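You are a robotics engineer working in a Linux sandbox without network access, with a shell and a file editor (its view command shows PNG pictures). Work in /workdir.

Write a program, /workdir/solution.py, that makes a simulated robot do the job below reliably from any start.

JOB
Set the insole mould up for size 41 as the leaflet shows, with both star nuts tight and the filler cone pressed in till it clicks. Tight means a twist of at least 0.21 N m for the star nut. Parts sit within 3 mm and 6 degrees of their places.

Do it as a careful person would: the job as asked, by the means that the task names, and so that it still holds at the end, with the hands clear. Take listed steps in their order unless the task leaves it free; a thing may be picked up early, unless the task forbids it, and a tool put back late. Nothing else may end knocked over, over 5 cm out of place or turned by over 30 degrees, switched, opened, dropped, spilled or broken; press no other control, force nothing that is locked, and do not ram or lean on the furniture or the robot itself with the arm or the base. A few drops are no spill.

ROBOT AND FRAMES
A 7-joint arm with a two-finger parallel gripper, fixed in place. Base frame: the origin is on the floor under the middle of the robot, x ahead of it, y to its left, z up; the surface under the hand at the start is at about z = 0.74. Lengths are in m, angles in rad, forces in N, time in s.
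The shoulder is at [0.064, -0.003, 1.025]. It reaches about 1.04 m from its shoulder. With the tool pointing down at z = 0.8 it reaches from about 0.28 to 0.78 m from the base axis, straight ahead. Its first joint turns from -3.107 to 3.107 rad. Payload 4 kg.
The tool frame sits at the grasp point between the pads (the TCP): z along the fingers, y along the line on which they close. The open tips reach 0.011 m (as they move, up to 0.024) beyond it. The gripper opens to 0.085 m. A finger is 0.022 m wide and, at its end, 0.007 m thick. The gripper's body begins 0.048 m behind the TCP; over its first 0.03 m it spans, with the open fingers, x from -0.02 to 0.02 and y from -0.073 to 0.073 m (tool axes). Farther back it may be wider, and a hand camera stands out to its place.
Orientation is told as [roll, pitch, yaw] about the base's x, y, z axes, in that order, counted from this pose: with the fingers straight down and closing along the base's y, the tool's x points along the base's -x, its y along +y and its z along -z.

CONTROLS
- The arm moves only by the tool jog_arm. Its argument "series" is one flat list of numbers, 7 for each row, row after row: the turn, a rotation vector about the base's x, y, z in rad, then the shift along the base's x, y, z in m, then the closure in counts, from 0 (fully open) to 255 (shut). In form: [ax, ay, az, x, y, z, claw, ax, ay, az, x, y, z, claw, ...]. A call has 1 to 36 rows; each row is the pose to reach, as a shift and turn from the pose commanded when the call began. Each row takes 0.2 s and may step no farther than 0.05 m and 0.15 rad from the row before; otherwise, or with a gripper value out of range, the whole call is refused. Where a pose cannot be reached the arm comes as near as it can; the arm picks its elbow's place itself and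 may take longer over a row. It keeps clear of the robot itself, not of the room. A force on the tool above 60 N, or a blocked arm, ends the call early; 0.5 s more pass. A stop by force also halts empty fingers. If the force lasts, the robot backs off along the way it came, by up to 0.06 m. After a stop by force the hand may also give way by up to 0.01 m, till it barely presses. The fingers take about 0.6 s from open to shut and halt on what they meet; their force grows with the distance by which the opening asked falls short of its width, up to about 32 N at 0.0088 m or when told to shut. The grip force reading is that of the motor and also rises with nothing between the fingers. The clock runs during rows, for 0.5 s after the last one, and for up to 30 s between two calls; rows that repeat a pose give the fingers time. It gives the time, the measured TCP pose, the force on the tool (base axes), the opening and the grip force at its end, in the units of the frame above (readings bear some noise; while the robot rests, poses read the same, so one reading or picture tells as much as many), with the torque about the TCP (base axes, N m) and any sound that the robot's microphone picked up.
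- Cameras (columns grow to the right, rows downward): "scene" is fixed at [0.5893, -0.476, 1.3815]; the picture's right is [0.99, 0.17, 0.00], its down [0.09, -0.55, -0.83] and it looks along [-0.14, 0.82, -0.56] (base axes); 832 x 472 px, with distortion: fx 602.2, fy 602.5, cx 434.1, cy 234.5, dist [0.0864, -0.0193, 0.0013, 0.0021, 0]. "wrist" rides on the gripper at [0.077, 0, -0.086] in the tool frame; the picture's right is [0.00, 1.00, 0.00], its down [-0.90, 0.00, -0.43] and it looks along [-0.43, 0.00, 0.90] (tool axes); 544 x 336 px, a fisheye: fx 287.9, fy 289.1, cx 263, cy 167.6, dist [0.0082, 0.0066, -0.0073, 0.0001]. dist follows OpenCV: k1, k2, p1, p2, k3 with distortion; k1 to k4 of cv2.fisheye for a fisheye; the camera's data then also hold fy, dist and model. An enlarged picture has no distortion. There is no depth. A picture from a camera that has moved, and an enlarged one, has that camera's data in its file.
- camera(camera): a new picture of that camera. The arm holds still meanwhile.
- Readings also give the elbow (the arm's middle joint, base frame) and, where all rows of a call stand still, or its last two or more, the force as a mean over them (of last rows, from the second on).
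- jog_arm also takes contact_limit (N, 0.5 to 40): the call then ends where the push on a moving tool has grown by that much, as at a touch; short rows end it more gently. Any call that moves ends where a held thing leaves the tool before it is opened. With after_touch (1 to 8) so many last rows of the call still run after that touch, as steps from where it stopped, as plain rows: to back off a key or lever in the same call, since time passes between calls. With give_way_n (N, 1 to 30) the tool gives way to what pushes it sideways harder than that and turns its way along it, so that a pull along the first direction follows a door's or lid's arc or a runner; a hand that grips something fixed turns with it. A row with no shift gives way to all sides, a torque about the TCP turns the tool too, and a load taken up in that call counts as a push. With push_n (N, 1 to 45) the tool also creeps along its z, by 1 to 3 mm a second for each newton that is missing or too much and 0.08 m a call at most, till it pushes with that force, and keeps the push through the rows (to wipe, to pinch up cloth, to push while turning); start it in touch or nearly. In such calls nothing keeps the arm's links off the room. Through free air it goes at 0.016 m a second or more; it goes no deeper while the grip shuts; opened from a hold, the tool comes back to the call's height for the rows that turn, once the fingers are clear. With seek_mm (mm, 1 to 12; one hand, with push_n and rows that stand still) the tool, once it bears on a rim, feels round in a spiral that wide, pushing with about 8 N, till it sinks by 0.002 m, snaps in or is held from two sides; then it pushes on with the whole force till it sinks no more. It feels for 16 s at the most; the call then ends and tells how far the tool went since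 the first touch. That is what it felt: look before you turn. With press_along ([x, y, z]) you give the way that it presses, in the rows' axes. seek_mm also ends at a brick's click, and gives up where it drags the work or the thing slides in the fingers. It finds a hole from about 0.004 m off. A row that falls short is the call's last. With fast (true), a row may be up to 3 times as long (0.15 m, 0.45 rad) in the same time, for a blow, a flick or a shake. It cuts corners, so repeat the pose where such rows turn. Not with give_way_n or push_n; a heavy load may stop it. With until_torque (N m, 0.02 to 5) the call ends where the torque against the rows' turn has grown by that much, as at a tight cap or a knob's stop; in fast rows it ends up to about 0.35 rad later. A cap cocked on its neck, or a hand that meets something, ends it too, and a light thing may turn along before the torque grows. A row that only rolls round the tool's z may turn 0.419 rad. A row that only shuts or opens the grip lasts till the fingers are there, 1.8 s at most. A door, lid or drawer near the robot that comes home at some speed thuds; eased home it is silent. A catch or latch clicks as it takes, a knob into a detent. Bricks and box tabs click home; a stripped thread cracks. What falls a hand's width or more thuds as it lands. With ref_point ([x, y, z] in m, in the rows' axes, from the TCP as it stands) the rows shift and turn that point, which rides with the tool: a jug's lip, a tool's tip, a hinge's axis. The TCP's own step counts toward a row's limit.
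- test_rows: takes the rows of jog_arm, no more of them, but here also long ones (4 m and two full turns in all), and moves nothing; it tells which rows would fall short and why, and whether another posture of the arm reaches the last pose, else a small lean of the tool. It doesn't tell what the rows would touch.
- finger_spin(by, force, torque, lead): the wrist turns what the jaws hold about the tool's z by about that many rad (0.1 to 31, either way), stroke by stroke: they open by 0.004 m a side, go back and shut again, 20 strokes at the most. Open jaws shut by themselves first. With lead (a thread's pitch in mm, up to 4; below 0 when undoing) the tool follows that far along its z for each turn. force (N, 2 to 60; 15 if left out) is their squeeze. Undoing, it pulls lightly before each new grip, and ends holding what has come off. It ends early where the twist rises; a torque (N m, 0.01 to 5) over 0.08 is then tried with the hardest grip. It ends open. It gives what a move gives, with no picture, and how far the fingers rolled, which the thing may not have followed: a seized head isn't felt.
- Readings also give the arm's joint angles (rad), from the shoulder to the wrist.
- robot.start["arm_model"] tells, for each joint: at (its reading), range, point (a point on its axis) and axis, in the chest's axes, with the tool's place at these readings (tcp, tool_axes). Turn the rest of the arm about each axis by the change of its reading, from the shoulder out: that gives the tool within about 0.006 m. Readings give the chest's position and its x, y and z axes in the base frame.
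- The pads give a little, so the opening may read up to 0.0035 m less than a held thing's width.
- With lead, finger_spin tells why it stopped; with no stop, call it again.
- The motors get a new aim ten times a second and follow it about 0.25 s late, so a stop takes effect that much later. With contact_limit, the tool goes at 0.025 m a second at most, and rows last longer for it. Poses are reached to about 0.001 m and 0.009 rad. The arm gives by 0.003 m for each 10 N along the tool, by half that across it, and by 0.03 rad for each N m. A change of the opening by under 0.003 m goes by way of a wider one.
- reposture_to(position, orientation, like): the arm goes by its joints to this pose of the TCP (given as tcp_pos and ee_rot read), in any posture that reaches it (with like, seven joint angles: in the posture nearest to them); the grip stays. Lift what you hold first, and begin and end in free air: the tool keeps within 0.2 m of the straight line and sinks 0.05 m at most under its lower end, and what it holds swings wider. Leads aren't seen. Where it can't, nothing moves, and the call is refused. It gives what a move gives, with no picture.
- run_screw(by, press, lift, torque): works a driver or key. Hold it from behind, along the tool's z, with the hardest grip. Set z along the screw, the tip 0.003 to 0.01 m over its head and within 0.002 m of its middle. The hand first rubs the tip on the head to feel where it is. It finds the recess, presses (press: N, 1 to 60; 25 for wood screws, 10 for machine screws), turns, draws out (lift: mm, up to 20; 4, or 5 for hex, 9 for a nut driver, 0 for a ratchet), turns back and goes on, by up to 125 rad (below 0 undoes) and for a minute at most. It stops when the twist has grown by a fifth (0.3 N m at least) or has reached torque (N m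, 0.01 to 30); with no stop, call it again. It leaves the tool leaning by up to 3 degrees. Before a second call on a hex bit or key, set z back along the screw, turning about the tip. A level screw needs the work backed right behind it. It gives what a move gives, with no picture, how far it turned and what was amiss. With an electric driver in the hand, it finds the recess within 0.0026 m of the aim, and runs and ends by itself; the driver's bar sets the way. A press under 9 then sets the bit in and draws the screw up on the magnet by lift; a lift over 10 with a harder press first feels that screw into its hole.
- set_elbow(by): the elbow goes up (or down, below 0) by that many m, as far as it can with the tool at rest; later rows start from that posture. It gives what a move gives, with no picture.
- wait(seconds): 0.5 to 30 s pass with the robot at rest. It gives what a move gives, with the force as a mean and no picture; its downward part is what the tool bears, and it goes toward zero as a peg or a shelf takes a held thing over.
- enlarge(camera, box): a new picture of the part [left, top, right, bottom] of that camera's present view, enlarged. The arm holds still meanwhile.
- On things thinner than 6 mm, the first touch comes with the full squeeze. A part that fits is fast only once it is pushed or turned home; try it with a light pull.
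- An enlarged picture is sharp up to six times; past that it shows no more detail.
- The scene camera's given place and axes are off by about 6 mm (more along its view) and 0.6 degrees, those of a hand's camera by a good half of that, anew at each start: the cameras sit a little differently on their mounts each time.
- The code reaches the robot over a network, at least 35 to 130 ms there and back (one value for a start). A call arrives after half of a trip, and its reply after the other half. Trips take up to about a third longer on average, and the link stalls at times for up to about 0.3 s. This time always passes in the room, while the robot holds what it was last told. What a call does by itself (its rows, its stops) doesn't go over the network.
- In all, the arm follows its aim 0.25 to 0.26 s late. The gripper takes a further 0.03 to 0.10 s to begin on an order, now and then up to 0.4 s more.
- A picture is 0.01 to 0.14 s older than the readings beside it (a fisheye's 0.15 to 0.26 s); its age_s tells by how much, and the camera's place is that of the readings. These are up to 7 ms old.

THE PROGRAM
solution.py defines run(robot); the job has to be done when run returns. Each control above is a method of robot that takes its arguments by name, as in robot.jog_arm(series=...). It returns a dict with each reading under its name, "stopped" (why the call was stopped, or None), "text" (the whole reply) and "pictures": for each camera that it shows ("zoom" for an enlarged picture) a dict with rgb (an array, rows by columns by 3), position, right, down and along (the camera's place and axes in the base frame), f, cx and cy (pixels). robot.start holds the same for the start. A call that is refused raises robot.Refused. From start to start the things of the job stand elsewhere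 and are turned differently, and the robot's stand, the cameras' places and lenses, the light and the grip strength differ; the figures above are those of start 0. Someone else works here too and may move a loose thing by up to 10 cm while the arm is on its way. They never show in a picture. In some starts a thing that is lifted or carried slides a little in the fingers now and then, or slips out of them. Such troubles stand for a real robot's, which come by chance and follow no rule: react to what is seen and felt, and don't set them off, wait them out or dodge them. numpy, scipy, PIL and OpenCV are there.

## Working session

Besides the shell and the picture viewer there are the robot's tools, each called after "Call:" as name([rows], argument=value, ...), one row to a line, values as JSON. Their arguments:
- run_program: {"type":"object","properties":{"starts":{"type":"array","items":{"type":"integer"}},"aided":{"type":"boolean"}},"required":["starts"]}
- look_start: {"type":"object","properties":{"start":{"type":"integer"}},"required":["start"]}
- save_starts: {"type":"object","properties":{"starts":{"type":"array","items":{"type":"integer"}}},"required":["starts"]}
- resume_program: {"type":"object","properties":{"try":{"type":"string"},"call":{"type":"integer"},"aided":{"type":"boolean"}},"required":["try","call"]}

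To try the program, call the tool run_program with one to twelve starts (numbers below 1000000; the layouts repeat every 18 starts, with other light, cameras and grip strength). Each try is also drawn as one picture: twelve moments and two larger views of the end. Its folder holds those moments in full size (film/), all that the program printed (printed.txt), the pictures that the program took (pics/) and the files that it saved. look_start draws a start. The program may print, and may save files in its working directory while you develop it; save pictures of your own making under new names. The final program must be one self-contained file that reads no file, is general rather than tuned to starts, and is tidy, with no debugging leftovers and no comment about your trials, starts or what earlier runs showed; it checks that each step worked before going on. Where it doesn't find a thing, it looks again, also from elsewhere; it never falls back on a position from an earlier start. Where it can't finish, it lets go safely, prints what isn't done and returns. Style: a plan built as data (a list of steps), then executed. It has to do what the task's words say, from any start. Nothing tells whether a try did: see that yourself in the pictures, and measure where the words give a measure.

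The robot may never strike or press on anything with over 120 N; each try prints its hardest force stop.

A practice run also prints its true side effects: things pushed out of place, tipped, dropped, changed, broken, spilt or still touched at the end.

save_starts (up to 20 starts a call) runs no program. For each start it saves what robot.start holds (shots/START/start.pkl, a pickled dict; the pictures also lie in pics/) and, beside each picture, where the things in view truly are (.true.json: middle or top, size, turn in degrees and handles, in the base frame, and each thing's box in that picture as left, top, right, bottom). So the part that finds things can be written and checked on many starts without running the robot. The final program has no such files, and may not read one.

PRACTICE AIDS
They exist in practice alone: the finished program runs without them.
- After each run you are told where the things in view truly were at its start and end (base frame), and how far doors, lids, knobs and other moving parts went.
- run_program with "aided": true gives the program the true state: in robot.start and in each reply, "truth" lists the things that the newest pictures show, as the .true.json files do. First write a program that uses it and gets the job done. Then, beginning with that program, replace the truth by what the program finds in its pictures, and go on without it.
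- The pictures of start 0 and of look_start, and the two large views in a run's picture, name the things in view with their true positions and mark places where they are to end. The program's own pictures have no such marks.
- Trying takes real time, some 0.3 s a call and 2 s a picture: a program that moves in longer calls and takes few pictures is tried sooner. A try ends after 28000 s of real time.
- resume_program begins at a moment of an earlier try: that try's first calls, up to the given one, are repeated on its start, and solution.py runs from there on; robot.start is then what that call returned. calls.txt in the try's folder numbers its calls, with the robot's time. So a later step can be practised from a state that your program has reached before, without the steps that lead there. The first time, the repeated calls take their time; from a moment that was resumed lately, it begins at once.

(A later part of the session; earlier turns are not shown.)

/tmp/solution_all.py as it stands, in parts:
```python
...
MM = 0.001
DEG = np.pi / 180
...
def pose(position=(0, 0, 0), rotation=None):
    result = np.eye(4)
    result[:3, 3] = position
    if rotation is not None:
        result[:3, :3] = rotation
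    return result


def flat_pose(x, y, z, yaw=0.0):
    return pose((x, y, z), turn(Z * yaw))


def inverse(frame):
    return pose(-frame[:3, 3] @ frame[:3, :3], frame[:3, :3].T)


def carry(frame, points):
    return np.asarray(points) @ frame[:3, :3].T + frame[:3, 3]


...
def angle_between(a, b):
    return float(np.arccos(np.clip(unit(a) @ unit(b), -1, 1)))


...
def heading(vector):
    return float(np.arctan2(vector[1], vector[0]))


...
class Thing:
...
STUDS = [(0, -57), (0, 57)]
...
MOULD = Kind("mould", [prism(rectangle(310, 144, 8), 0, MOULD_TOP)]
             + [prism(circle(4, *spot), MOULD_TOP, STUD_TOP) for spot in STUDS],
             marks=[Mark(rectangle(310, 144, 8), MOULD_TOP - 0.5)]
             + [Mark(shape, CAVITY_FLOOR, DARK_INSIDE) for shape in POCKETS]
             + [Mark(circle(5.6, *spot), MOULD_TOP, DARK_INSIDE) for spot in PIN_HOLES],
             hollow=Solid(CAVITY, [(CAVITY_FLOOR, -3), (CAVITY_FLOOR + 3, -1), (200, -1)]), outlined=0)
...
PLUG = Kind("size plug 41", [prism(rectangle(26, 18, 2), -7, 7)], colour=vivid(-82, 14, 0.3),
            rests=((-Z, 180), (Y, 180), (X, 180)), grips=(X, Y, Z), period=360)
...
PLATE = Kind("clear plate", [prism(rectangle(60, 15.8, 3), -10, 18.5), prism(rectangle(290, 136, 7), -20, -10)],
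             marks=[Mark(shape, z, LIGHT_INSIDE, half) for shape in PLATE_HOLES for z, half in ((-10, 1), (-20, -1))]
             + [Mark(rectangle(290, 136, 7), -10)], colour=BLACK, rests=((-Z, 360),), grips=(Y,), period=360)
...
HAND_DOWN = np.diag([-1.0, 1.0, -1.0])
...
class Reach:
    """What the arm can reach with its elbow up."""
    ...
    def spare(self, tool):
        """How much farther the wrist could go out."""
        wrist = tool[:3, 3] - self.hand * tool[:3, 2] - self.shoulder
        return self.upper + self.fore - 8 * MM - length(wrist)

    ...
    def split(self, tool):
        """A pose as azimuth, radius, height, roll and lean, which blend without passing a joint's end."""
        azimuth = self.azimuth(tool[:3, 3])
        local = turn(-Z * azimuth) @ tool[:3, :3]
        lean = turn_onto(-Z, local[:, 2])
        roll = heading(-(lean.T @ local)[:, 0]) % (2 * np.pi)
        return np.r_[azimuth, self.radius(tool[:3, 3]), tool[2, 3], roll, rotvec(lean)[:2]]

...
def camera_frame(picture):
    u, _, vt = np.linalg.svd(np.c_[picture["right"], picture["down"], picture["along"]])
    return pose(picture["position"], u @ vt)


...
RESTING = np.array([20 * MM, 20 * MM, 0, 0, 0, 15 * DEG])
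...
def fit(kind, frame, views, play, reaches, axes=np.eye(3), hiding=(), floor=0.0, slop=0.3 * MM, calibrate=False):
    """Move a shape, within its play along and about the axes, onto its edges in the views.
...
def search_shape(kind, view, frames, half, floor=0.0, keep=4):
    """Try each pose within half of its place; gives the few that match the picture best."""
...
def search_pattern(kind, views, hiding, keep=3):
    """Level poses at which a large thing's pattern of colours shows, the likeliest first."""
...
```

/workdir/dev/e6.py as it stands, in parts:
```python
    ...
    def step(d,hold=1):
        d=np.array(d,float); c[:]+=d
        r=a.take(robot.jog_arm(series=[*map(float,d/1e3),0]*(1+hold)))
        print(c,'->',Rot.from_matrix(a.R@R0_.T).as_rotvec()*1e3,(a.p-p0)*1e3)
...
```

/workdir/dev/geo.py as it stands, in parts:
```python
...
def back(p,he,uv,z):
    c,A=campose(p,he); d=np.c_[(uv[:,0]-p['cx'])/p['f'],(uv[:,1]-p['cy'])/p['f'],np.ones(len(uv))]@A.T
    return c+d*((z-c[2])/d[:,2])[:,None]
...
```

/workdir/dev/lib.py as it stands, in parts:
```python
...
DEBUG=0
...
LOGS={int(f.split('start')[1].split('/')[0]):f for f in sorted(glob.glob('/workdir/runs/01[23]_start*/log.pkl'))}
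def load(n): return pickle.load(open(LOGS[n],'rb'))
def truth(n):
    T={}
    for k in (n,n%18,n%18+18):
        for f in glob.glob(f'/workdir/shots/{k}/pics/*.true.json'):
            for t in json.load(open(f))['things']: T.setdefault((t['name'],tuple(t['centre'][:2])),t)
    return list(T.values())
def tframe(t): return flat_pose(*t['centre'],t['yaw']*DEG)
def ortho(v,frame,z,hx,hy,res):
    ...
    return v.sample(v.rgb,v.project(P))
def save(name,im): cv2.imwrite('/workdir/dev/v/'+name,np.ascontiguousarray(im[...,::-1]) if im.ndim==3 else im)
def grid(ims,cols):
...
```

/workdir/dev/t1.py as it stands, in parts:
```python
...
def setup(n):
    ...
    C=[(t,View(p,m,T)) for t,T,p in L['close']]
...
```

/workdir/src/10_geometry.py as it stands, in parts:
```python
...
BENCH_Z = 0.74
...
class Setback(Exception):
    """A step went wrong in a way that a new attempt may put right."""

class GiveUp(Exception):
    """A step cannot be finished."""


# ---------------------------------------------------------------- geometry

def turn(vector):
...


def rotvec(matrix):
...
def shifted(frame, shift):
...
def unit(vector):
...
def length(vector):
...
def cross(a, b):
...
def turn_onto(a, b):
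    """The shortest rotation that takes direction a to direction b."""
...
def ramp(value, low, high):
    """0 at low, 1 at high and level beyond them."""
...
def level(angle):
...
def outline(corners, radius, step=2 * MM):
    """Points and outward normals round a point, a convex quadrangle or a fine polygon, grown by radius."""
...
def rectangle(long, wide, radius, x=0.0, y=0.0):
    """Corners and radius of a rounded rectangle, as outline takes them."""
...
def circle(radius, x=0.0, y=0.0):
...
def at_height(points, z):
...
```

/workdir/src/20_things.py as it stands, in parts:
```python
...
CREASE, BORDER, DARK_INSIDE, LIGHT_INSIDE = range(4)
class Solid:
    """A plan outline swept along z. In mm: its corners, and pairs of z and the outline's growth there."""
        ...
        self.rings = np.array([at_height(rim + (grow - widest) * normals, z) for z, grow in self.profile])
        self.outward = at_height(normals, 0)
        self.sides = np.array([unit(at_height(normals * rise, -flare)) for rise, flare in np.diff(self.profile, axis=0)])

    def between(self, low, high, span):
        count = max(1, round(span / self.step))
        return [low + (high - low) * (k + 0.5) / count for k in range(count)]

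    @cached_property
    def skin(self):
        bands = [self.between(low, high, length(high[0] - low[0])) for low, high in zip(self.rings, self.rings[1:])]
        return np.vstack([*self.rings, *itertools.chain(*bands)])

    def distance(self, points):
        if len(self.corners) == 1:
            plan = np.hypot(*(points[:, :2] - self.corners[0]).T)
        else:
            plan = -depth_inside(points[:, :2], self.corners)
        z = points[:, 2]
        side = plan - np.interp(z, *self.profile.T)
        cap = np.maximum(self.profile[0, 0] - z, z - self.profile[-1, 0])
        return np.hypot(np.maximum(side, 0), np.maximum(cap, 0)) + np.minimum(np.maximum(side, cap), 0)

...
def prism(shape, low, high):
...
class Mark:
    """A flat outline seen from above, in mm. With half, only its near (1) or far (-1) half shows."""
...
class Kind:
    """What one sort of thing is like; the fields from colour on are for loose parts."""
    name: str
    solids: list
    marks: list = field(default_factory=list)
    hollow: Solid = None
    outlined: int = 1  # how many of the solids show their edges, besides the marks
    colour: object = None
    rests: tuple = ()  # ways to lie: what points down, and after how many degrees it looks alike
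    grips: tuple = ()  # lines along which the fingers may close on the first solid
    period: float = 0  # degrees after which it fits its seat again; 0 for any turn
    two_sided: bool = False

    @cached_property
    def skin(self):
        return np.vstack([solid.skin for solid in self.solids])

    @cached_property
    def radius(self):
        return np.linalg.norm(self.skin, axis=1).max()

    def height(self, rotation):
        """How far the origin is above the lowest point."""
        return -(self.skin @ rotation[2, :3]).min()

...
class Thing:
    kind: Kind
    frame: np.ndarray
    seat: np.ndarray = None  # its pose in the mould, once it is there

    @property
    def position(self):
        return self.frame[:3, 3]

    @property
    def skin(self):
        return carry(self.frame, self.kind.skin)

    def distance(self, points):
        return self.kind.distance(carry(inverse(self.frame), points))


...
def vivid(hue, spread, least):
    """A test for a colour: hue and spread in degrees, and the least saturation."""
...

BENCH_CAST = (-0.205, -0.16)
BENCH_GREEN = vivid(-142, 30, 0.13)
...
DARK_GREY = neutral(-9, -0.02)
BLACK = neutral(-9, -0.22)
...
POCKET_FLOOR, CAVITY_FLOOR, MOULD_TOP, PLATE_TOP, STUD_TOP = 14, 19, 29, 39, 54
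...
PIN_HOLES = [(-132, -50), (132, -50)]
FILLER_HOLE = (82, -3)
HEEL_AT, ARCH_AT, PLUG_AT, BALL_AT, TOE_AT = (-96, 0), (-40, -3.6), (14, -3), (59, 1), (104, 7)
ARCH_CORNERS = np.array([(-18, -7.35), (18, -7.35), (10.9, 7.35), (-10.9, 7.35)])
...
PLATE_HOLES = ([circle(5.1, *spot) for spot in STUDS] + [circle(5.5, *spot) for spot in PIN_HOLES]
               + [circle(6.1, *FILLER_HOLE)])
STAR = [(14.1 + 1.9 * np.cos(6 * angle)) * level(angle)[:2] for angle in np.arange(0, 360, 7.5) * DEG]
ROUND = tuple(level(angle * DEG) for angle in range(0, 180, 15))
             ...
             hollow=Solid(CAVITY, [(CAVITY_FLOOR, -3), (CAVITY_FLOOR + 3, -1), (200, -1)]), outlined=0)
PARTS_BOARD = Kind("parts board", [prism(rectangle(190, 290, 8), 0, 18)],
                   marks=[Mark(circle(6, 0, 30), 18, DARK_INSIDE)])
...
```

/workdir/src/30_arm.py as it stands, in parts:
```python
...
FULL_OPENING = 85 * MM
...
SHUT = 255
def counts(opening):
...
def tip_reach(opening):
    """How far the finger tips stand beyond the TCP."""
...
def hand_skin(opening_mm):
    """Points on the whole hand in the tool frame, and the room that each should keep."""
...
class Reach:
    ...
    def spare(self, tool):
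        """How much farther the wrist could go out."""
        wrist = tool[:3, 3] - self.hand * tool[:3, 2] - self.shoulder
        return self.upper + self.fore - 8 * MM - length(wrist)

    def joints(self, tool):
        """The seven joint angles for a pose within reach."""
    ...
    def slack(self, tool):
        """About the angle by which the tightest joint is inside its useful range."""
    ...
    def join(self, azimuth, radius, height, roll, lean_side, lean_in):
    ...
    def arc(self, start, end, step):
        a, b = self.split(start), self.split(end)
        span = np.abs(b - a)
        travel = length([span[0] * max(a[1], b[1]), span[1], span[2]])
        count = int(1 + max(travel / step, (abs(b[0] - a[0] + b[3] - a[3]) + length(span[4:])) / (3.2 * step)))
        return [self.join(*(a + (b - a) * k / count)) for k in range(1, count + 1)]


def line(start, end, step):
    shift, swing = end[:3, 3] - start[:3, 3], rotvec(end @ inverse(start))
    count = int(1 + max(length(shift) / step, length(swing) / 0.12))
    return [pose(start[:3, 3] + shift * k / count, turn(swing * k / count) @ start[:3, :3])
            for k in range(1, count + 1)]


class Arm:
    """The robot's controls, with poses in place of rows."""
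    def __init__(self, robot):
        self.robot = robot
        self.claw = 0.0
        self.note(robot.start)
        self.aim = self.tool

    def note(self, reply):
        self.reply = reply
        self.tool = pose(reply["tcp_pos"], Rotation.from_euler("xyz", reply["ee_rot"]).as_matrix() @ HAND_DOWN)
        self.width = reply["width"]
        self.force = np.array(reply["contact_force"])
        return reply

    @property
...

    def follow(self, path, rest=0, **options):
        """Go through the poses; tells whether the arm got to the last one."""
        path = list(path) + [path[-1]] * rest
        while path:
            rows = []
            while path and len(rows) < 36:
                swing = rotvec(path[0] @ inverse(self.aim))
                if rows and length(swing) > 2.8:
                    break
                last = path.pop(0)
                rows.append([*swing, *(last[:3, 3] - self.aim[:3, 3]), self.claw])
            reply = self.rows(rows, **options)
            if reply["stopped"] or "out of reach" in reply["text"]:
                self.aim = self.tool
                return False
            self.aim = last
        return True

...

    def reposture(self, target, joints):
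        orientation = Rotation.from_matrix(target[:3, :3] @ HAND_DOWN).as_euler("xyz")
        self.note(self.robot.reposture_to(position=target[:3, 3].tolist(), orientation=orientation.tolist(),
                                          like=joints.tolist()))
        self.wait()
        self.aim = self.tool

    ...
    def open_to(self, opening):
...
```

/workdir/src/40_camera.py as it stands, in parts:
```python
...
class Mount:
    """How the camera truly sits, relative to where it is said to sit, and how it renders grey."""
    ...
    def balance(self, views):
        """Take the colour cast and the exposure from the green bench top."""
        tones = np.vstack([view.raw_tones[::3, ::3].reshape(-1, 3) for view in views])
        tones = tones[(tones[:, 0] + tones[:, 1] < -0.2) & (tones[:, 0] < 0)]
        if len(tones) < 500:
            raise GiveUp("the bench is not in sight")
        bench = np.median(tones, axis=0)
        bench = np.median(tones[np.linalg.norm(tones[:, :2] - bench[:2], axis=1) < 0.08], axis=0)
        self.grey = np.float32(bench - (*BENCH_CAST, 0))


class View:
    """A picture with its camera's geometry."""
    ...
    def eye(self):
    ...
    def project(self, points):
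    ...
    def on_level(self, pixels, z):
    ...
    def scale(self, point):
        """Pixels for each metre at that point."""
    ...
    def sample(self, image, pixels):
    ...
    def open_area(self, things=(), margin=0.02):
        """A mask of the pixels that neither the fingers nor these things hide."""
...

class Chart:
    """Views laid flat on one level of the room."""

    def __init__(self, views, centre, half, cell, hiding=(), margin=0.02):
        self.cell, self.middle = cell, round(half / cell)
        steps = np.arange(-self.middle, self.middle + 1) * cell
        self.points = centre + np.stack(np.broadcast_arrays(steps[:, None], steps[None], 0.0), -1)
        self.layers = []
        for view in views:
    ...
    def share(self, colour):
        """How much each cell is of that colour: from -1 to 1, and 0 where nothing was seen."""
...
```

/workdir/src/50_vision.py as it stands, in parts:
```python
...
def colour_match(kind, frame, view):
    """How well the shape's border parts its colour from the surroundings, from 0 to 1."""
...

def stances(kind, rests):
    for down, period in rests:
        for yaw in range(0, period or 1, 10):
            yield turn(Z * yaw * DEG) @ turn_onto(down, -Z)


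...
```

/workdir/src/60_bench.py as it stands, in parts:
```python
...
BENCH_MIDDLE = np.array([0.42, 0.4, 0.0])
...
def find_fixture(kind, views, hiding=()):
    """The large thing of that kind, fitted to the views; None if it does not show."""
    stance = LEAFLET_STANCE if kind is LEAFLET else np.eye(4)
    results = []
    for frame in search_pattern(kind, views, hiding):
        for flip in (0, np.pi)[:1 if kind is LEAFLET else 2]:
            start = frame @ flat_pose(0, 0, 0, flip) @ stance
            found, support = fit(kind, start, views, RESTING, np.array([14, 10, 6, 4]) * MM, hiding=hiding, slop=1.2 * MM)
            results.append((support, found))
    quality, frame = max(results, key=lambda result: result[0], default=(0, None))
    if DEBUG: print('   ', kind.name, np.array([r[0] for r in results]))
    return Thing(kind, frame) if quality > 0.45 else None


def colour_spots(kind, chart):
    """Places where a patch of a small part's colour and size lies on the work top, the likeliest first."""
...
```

View /workdir/dev/v/a.png

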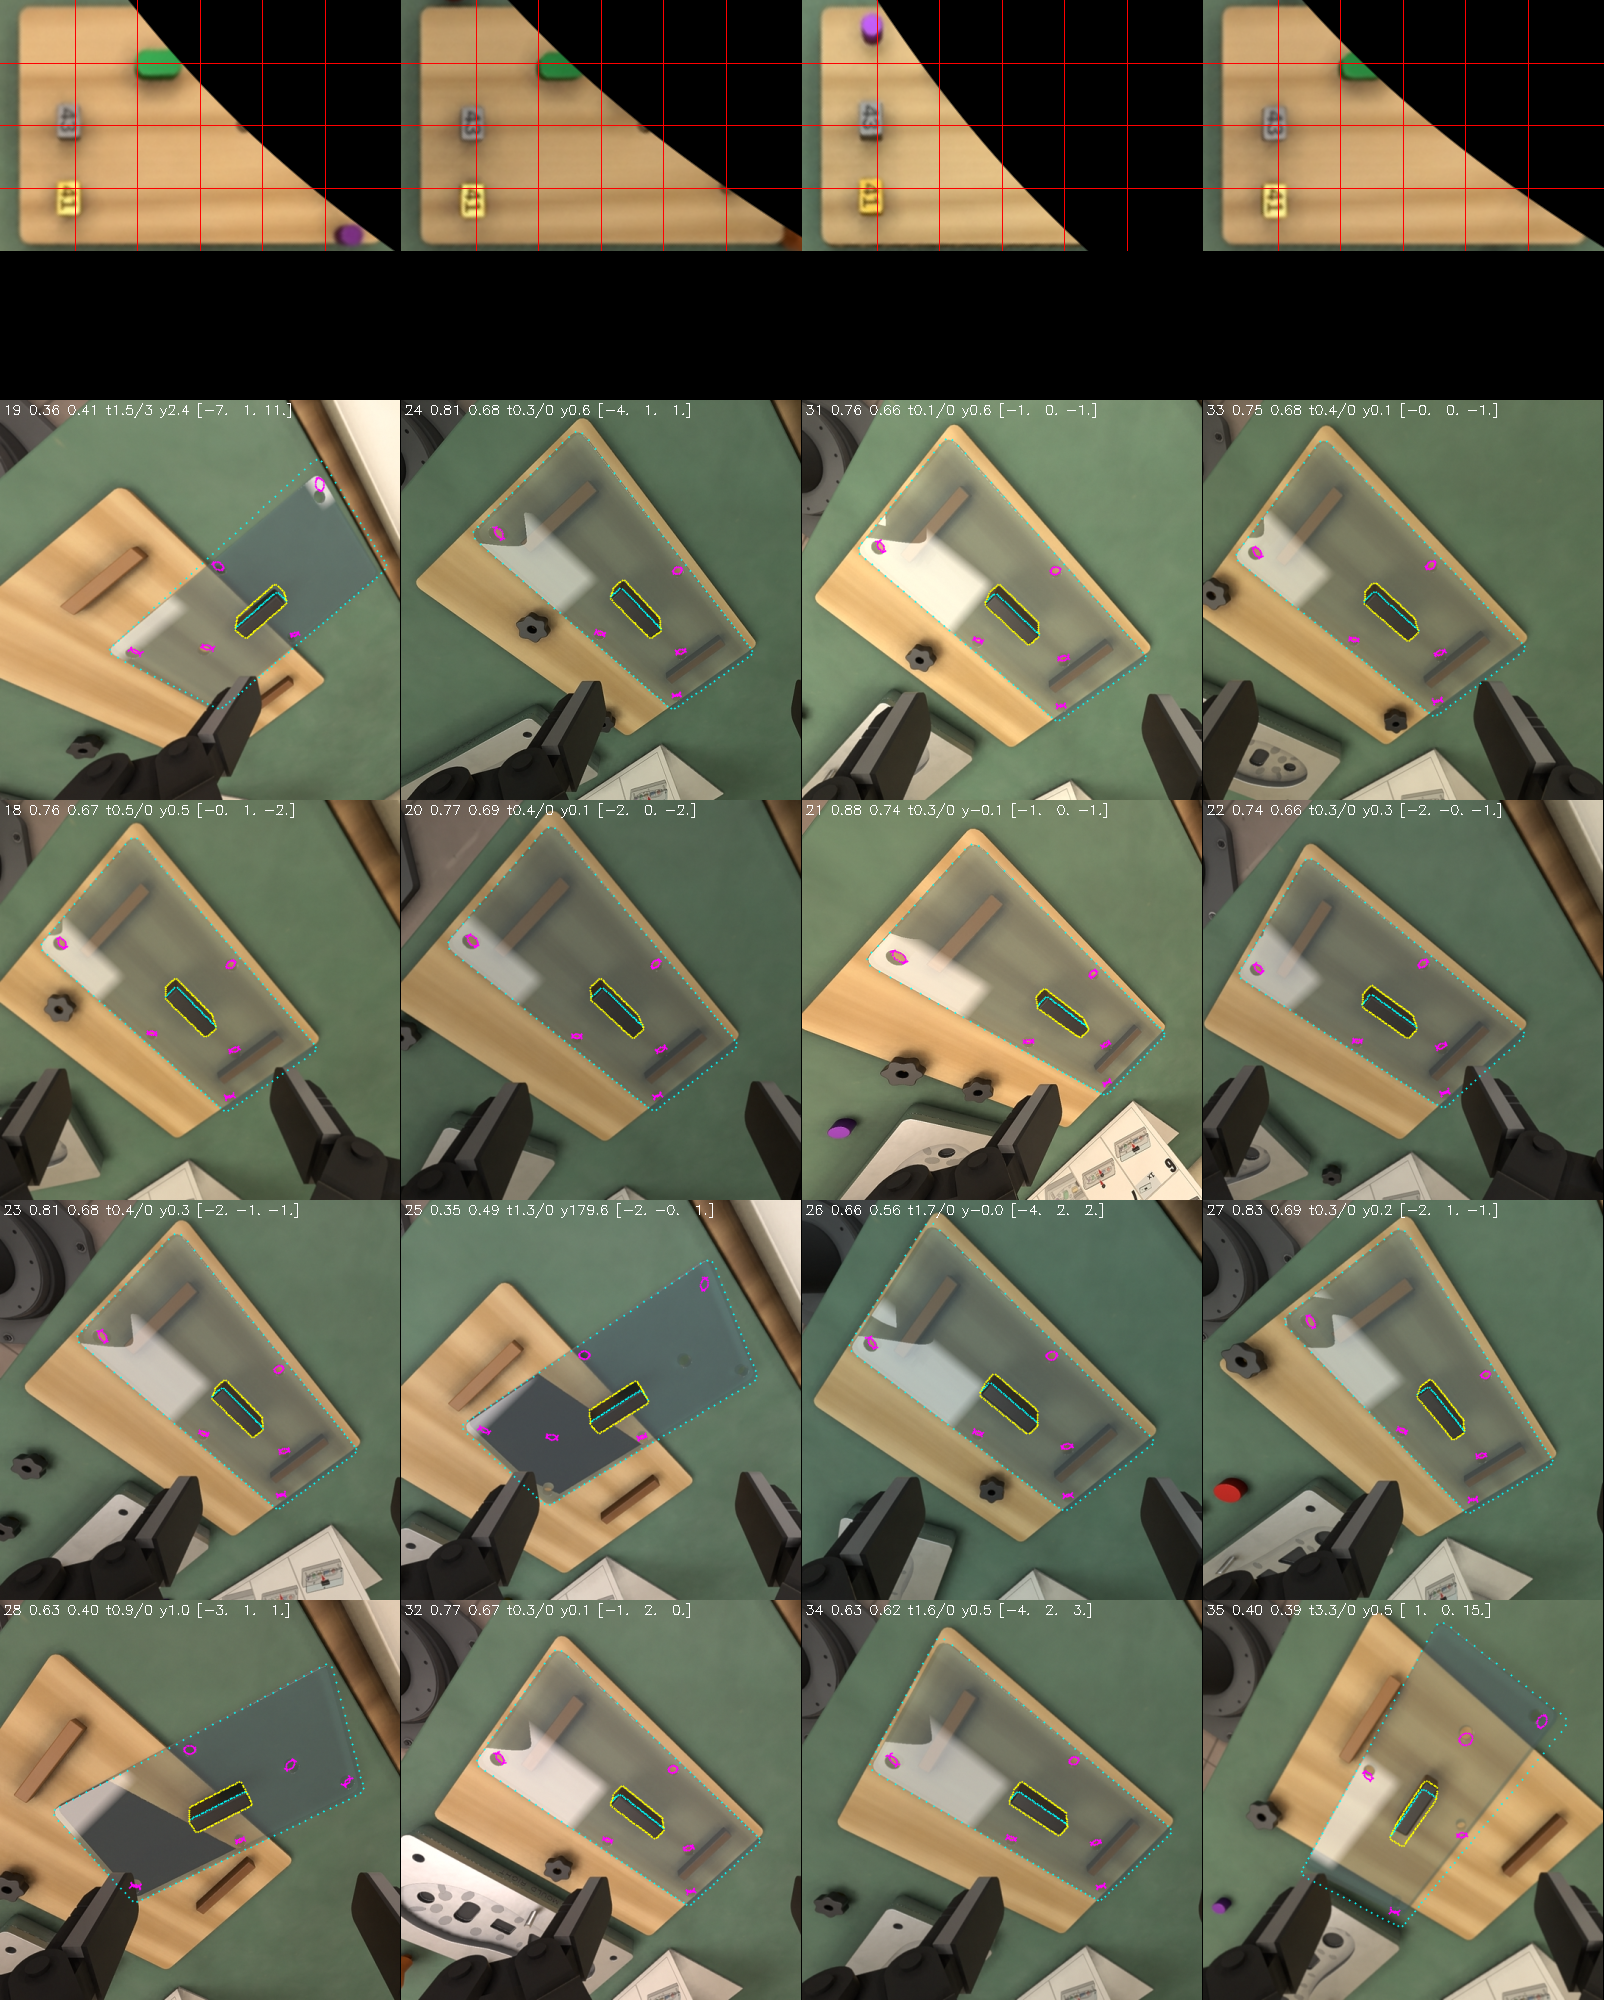

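```bash
cd /workdir; cat > dev/t6.py <<'EOF'
exec(open('/workdir/dev/t1.py').read().split("if __name__")[0])
ims=[];ims2=[]
for n in (19,25,28,35,34,26):
    L,m,V,C,F,s,t=setup(n); t,v=[c for c in C if 'plate' in c[0]['name']][0]
    G0=search_pattern(PLATE,V,[Thing(MOULD,F)],1)[0]; res=[]
    for z in (.769,.783):
      for flip in (0,180):
        fr=[flat_pose(*G0[:2,3],z,heading(G0[:,0])+(flip+d)*DEG) for d in range(-16,17,2)]
        G=search_shape(PLATE,v,fr,.02,keep=1)[0]
        G,s=fit(PLATE,G,[v],RESTING+[0,0,.003,.03,.03,0],np.array([4,3,2,1.5,1])*MM); res.append((s,G))
    s,G=max(res,key=lambda r:r[0]); txt=f"{n} {np.round([r[0] for r in res],2)} t{angle_between(G[:3,2],Z)/DEG:.1f}/{t['tilt']} y{(heading(G[:,0])/DEG-t['yaw']+180)%360-180:.1f} {np.round((G[:3,3]-t['centre'])*1e3)}"; print(txt, v.focal)
    ims.append(ortho(v,G,G[2,3]-.010,.15,.072,.0006))
for n in LOGS:
    L,m,V,C,F,s,t=setup(n)
    c=[c for c in C if 'gold' in c[0]['name']]
    if not c: continue
    t,v=c[0]; G,s=fit(PLUG,tframe(t),[v],RESTING,np.array([3,2,1,1])*MM); ims2.append(ortho(v,G,G[2,3]+.007,.015,.011,.00012))
save('a.png',np.vstack([cv2.resize(grid(ims,3),(1500,482)),cv2.resize(grid(ims2[:12],6),(1500,368))]))
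EOF
python3 dev/t6.py
```

```text
19 [0.45 0.58 0.36 0.41] t1.4/3 y0.6 [ 2. -0. -3.] [327.9 327.9]
25 [0.64 0.56 0.35 0.41] t0.6/0 y0.1 [-1.  0. -1.] [400.4 400.4]
28 [0.67 0.59 0.46 0.4 ] t0.7/0 y0.7 [-3.  2. -0.] [400.4 400.4]
35 [0.73 0.7  0.41 0.38] t0.2/0 y0.5 [-2.  2. -2.] [400.4 400.4]
34 [0.6  0.55 0.64 0.62] t1.5/0 y0.5 [-4.  1.  3.] [375.6 375.6]
26 [0.58 0.53 0.67 0.55] t1.7/0 y-0.0 [-4.  2.  2.] [400.4 400.4]
```

View /workdir/dev/v/a.png

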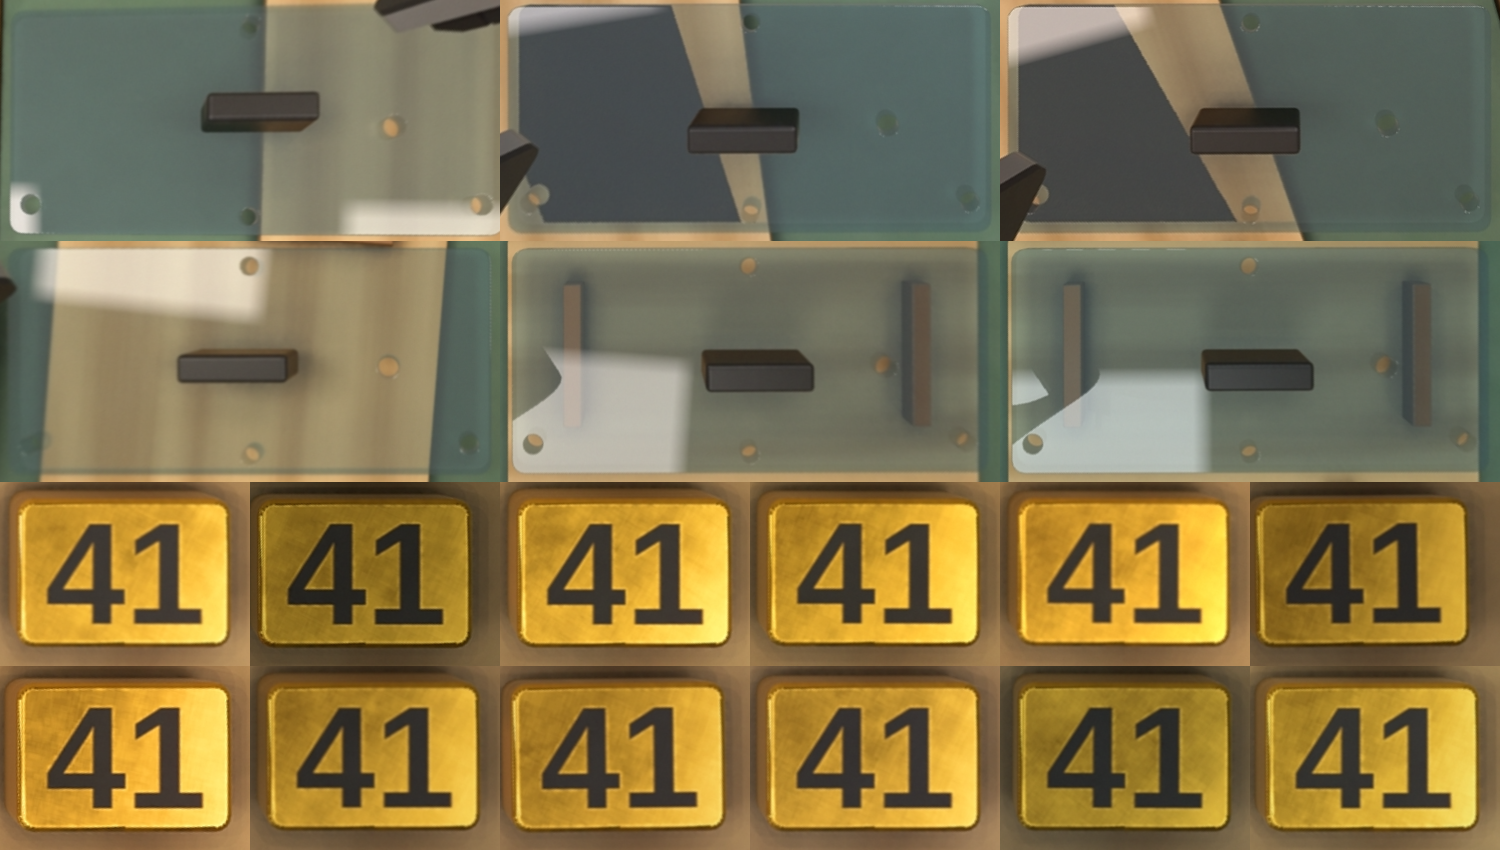

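```bash
cd /workdir; cat > dev/t7.py <<'EOF'
exec(open('/workdir/dev/t1.py').read().split("if __name__")[0])
L=load(19); T,p=L['survey'][0]; print(inverse(T)@camera_frame(p)); t,T,p=L['close'][1]; print(inverse(T)@camera_frame(p),p['cx'],p['cy'],p['f'])
S=pickle.load(open('shots/3/start.pkl','rb')); print(S.keys(),S['arm_model']['range']); R=Reach(S); print(R.shoulder,R.upper,R.fore,R.hand)
for n in range(18):
    TT=truth(n); m=[t for t in TT if t['name']=='insole mould'][0]; M=tframe(m); M[2,3]=.74
    lf=[t for t in TT if 'leaflet' in t['name']]
    out=[]
    for s in STUDS:
        p=carry(M,[s[0]*MM,s[1]*MM,0]); p[2]=.82; out.append(round(R.spare(pose(p,HAND_DOWN))*1e3))
        if lf: out.append(('leaf',round((carry(inverse(tframe(lf[0])),p)[1]+.096)*1e3)))
    print(n,out, lf and lf[0]['size'])
EOF
python3 dev/t7.py
```

```text
[[-0.   -0.9  -0.43  0.08]
 [ 1.   -0.    0.   -0.  ]
 [-0.   -0.43  0.9  -0.09]
 [ 0.    0.    0.    1.  ]]
[[-0.   -0.9  -0.43  0.08]
 [ 1.   -0.   -0.    0.  ]
 [-0.   -0.43  0.9  -0.09]
 [ 0.    0.    0.    1.  ]] 327.0 610.6 1236.2
dict_keys(['stopped', 'text', 'clock', 'tcp_pos', 'ee_rot', 'contact_force', 'moment', 'width', 'gripper_force', 'joint angles', 'elbow', 'chest position', 'chest axes', 'pictures', 'arm_model']) [[-3.05433, 3.05433], [-2.19911, 2.19911], [-3.05433, 3.05433], [0.03491, 2.53073], [-3.05433, 3.05433], [-2.04204, 2.04204], [-3.05433, 3.05433]]
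[0.06 0.   1.02] 0.42081758518388945 0.3144277977533157 0.30950003231017603
0 [221, 124] []
1 [207, ('leaf', -205), 216, ('leaf', -231)] [0.42, 0.193, 0.265]
2 [113, 2] []
3 [4, 116] []
4 [197, 88] []
5 [179, 67] []
6 [186, 79] []
7 [183, 71] []
8 [189, ('leaf', -204), 90, ('leaf', -95)] [0.42, 0.193, 0.265]
9 [210, 102] []
10 [181, 69] []
11 [227, ('leaf', -218), 115, ('leaf', -105)] [0.42, 0.193, 0.265]
12 [230, 119] []
13 [190, 78] []
14 [135, 163] []
15 [147, 156] []
16 [183, 71] []
17 [199, 87] []
```

```bash
cd /workdir; cp -r src /tmp/src_backup_0700; python3 - <<'EOF'
import re
def sub(f,a,b):
    s=open(f).read(); assert s.count(a)==1,(f,a,s.count(a)); open(f,'w').write(s.replace(a,b))
f='src/10_geometry.py'
sub(f,'''class GiveUp(Exception):
    """A step cannot be finished."""


''','')
f='src/20_things.py'
sub(f,'''    period: float = 0  # degrees after which it fits its seat again; 0 for any turn
    two_sided: bool = False
''','''    period: int = 15  # degrees after which it fits its seat again
    two_sided: bool = False
    steady: float = 0  # how far it may lean when let go and still come to stand
    sunk: float = 0  # how deep it stands in its hole in the board
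    sign: tuple = None  # what shows its way round: a tone, spots that are low in it, their size and depth
''')
sub(f,'''    def height(self, rotation):''','''    @cached_property
    def symmetries(self):
        """The turns that leave the part as good as it was."""
        flips = [np.eye(3), turn(Y * np.pi)][:1 + self.two_sided]
        return [pose(rotation=turn(Z * yaw * DEG) @ flip) for yaw in range(0, 360, self.period) for flip in flips]

    def height(self, rotation):''')
sub(f,'''    seat: np.ndarray = None  # its pose in the mould, once it is there
''','''    view: object = None  # the close look that found it there
    seat: np.ndarray = None  # its pose in the mould's frame, once it is in place
''')
s=open(f).read(); i=s.index('PARTS_BOARD = Kind'); s=s[:i]+'''PARTS_BOARD = Kind("parts board", [prism(rectangle(190, 290, 8), 0, 18)])
LID_BOARD = Kind("lid board", [prism(rectangle(240, 310, 8), 0, 9)]
                 + [prism(rectangle(90, 12, 1, -42, y), 9, 23) for y in (-112, 112)],
                 marks=[Mark(rectangle(90, 12, 1, -42, y), 23) for y in (-112, 112)])
LEAFLET = Kind("leaflet", [prism(rectangle(420, 300, 1), -4, 0)])
LEAFLET_STANCE = pose((0, 0, 0), turn(X * 62 * DEG)) @ pose((0, 150 * MM, 0))
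FIXTURES = (LEAFLET, MOULD, PARTS_BOARD, LID_BOARD)

HEEL = Kind("heel core", [prism(circle(14), -7, 7)], colour=vivid(-5, 20, 0.5),
            rests=((-Z, 0), (X, 180)), grips=(*ROUND, Z), two_sided=True, steady=40 * DEG)
ARCH = Kind("arch core", [prism((ARCH_CORNERS, 3.15), -7, 7)], colour=vivid(140, 22, 0.35),
            rests=((-Z, 360), (-Y, 180), (Y, 180)), grips=(X, Y, Z), period=360, two_sided=True, steady=40 * DEG)
PLUG = Kind("size plug 41", [prism(rectangle(26, 18, 2), -7, 7)], colour=vivid(-82, 14, 0.3),
            rests=((-Z, 180), (Y, 180), (X, 180)), grips=(X, Y, Z), period=360, steady=30 * DEG,
            sign=(BRIGHTNESS, [(-2.4, 0, 7), (-7.5, -2.5, 7), (8, -5.3, 7), (5.2, 0, 7)], 2.4, 0.5))
SPARE_PLUG = Kind("size plug 43", PLUG.solids, rests=((-Z, 180),))
BALL = Kind("ball core", [prism(rectangle(20, 36, 8.5), -7, 7)], colour=vivid(-150, 18, 0.55),
            rests=((-Z, 180), (X, 180)), grips=(X, Y, Z), period=180, two_sided=True, steady=35 * DEG)
TOE = Kind("toe core", [prism(circle(8.5), -7, 7)], colour=vivid(54, 22, 0.45),
           rests=((-Z, 0), (X, 180)), grips=(*ROUND, Z), two_sided=True, steady=30 * DEG)
PIN = Kind("guide pin", [Solid([(0, 0)], [(-22.5, 3.5), (-20, 5), (20, 5), (22.5, 3.5)])],
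           rests=((-Z, 0), (X, 180)), grips=ROUND, two_sided=True, sunk=13 * MM)
PLATE = Kind("clear plate", [prism(rectangle(60, 15.8, 3), -10, 18.5), prism(rectangle(290, 136, 7), -20, -10)],
             marks=[Mark(shape, z, LIGHT_INSIDE, half) for shape in PLATE_HOLES for z, half in ((-10, 1), (-20, -1))]
             + [Mark(rectangle(290, 136, 7), -10)], colour=BLACK, rests=((-Z, 180),), grips=(X, Y), period=360,
             sign=(BLUENESS, [(*spot, -14) for spot in (*PIN_HOLES, FILLER_HOLE)], 10, 0.08))
NUT = Kind("star nut", [prism((STAR, 0), -4.5, 9.5), prism(circle(8), -9.5, -4.5)],
           marks=[Mark(circle(4.6), 9.5, DARK_INSIDE)], outlined=2, colour=DARK_GREY,
           rests=((-Z, 60), (Z, 60), (Y, 360)), grips=tuple(level(angle * DEG) for angle in (30, 90, 150)),
           period=60, steady=20 * DEG)
CONE = Kind("filler cone", [Solid([(0, 0)], [(-24.5, 5.9), (-15.6, 5.9), (-15.5, 11), (-1.5, 11), (14.5, 19.9), (24.5, 19.9)])],
            marks=[Mark(circle(17.9), 24.5)], colour=vivid(-52, 16, 0.62),
            rests=((-Z, 0), (Z, 0), (unit(np.array([0.966, 0, -0.26])), 360)), grips=ROUND)
BOARD_PLACES = ((PIN, (-50, 100)), (PIN, (50, 100)), (SPARE_PLUG, (0, -105)))


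'''
s=s.replace('BENCH_CAST =','REDNESS, BLUENESS, BRIGHTNESS = range(3)\nBENCH_CAST =')
open(f,'w').write(s)

f='src/30_arm.py'
sub(f,'''        """How much farther the wrist could go out."""
        wrist = tool[:3, 3] - self.hand * tool[:3, 2] - self.shoulder
        return self.upper + self.fore - 8 * MM - length(wrist)
''','''        """How much farther the wrist could go out, for one pose or many."""
        wrist = tool[..., :3, 3] - self.hand * tool[..., :3, 2] - self.shoulder
        return self.upper + self.fore - 4 * MM - np.linalg.norm(wrist, axis=-1)

    def drawn_in(self, tool):
        """The pose, moved toward the shoulder if it is not well within reach."""
        return shifted(tool, 1.1 * min(self.spare(tool) - 6 * MM, 0) * level(self.azimuth(tool[:3, 3])))
''')
sub(f,"/ (3.2 * step)))","/ (3 * step)))")
sub(f,"length(swing) / 0.12))","length(swing) / 0.14))")
s=open(f).read(); i=s.index('    def follow('); j=s.index('    def reposture')
s=s[:i]+'''    def follow(self, poses, rest=0, **options):
        """Go through the poses; tells whether the arm got to the last one."""
        path = [step for a, b in zip([self.aim, *poses], poses) for step in line(a, b, 48 * MM)] + [poses[-1]] * rest
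        while path:
            rows = []
            while path and len(rows) < 36:
                swing = rotvec(path[0] @ inverse(self.aim))
                if rows and length(swing) > 2.8:
                    break
                last = path.pop(0)
                rows.append([*swing, *(last[:3, 3] - self.aim[:3, 3]), self.claw])
            reply = self.rows(rows, **options)
            if reply["stopped"] or "out of reach" in reply["text"]:
                self.aim = self.tool
                return False
            self.aim = last
        return True

    def straight(self, target, step=20 * MM, rest=0, **options):
        return self.follow(line(self.aim, target, step), rest, **options)

    def shift(self, offset, step=20 * MM, rest=0, **options):
        return self.straight(shifted(self.aim, offset), step, rest, **options)

    def settle(self, target, point=(0, 0, 0)):
        """Correct the aim until a point that rides with the tool is where the target pose puts it."""
        for _ in range(4):
            miss, swing = carry(target, point) - carry(self.tool, point), rotvec(target @ inverse(self.tool))
            if length(miss) < 0.6 * MM and length(swing) < 0.012:
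                break
            turned = pose(self.aim[:3, 3], turn(swing) @ self.aim[:3, :3])
            self.follow([shifted(turned, carry(self.aim, point) + miss - carry(turned, point))], rest=2)
        self.aim = target

'''+s[j:]
s=s.replace('''        self.force = np.array(reply["contact_force"])
''','''        self.force = np.array(reply["contact_force"])
        self.sounds += re.findall(r"heard: (\\w+)", reply["text"])
''').replace('''        self.claw = 0.0
        self.note''','''        self.claw, self.sounds = 0.0, []
        self.note''')
open(f,'w').write(s)

f='src/40_camera.py'
sub(f,'raise GiveUp("the bench','raise Setback("the bench')
s=open(f).read()
s=s.replace('class Chart:','''class HandCamera:
    def __init__(self, robot, arm):
        self.robot, self.arm, self.mount = robot, arm, Mount()
        self.lens = View(robot.start["pictures"]["wrist"], self.mount)
        self.offset = inverse(arm.tool) @ self.lens.stated

    def view(self, picture):
        return View(picture, self.mount, self.arm.tool, self.arm.width)

    def whole(self):
        return self.view(self.robot.camera(camera="wrist")["pictures"]["wrist"])

    def close_up(self, point, radius):
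        """An enlarged picture of what lies within that radius of a point."""
        self.lens.stated = self.arm.tool @ self.offset
        half = max(round(radius * self.lens.scale(point)), 46)
        if 2 * half >= self.lens.size.min():
            return self.whole()
        middle = np.clip(np.round(self.lens.project(point)), half, self.lens.size - half)
        box = [int(side) for side in (*(middle - half), *(middle + half))]
        return self.view(self.robot.enlarge(camera="wrist", box=box)["pictures"]["zoom"])


class Chart:''')
open(f,'w').write(s)

f='src/50_vision.py'
sub(f,'''def stances(kind, rests):
    for down, period in rests:
        for yaw in range(0, period or 1, 10):
            yield turn(Z * yaw * DEG) @ turn_onto(down, -Z)
''','''def sign_match(kind, frame, view):
    """How well the part's lettering or holes show where this pose puts them, from 0 to 1."""
    tone, spots, size, depth = kind.sign
    spots = np.array(spots) * MM
    if unit(view.eye - frame[:3, 3]) @ frame[:3, 2] < 0.25:
        return 0.4
    ring = at_height(outline(*circle(size * MM))[0], 0)
    tones = view.tones(0.15 * size * MM * view.scale(frame[:3, 3]))[..., tone].copy()
    middles, rings = view.project(carry(frame, spots)), view.project(carry(frame, spots[:, None] + ring))
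    dips = np.median(view.sample(tones, rings), axis=1) - view.sample(tones, middles)
    return float(np.mean(np.where(view.sample(view.open_area(), middles) > 0.5, ramp(dips, 0, depth), 0.2)))


def right_way_round(kind, frame, view):
    """Of the poses with the same outline, the one that the part's lettering or holes speak for."""
    if kind.sign is None:
        return frame
    flips = (0 * Z, Z) if kind is PLATE else (0 * Z, Z, X, Y)
    return max((frame @ pose(rotation=turn(np.pi * axis)) for axis in flips), key=lambda f: sign_match(kind, f, view))


def stances(kind, place, floor):
    """The poses in which a part can rest on a level, at that place."""
    for down, period in kind.rests:
        for yaw in np.arange(0, period * DEG or 1e-3, min(10 * DEG, 5 * MM / kind.radius)):
            rotation = turn(Z * yaw) @ turn_onto(down, -Z)
            yield pose((*place[:2], floor + kind.height(rotation) - kind.sunk * (rotation[2, 2] > 0.9)), rotation)
''')
f='src/60_bench.py'
sub(f,"    if DEBUG: print('   ', kind.name, np.array([r[0] for r in results]))\n","")
s=open(f).read()+'\n\n'; open(f,'w').write(s)
EOF
cat > src/70_world.py <<'EOF'
# ---------------------------------------------------------------- what stands where

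NEAR, AROUND, WIDE = 2, 9, 30  # mm of room to the sides


class Relief:
    """A map of how high the things on the bench stand, with a wall where the work space ends."""
    CORNER, CELLS = np.array([-0.4, -0.5]), 1600

    def __init__(self, things, shoulder):
        self.heights = np.full((self.CELLS, self.CELLS), BENCH_Z + 0.16, np.float32)
        cv2.circle(self.heights, self.cells(shoulder).tolist(), 900, BENCH_Z, -1)
        layers = [layer for thing in things for layer in self.layers(thing)]
        for height, polygons in sorted(layers, key=lambda layer: layer[0]):
            cv2.fillPoly(self.heights, polygons, float(height))
        self.grown = {0: self.heights}

    def cells(self, points):
        return np.clip(np.int32(np.round((points[..., :2] - self.CORNER) / MM)), 0, self.CELLS - 1)

    def layers(self, thing):
        for solid in thing.kind.solids:
            skin = carry(thing.frame, solid.skin)
            levels = np.linspace(skin[:, 2].min(), skin[:, 2].max(), 2 + int(np.ptp(skin[:, 2]) / (8 * MM)))
            for low, high in zip(levels, levels[1:]):
                hull = cv2.convexHull(self.cells(skin[skin[:, 2] >= low]))
                if thing.kind.hollow and solid is thing.kind.solids[0]:
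                    cavity = carry(thing.frame, thing.kind.hollow.rings[1])
                    yield BENCH_Z + CAVITY_FLOOR * MM, [hull]
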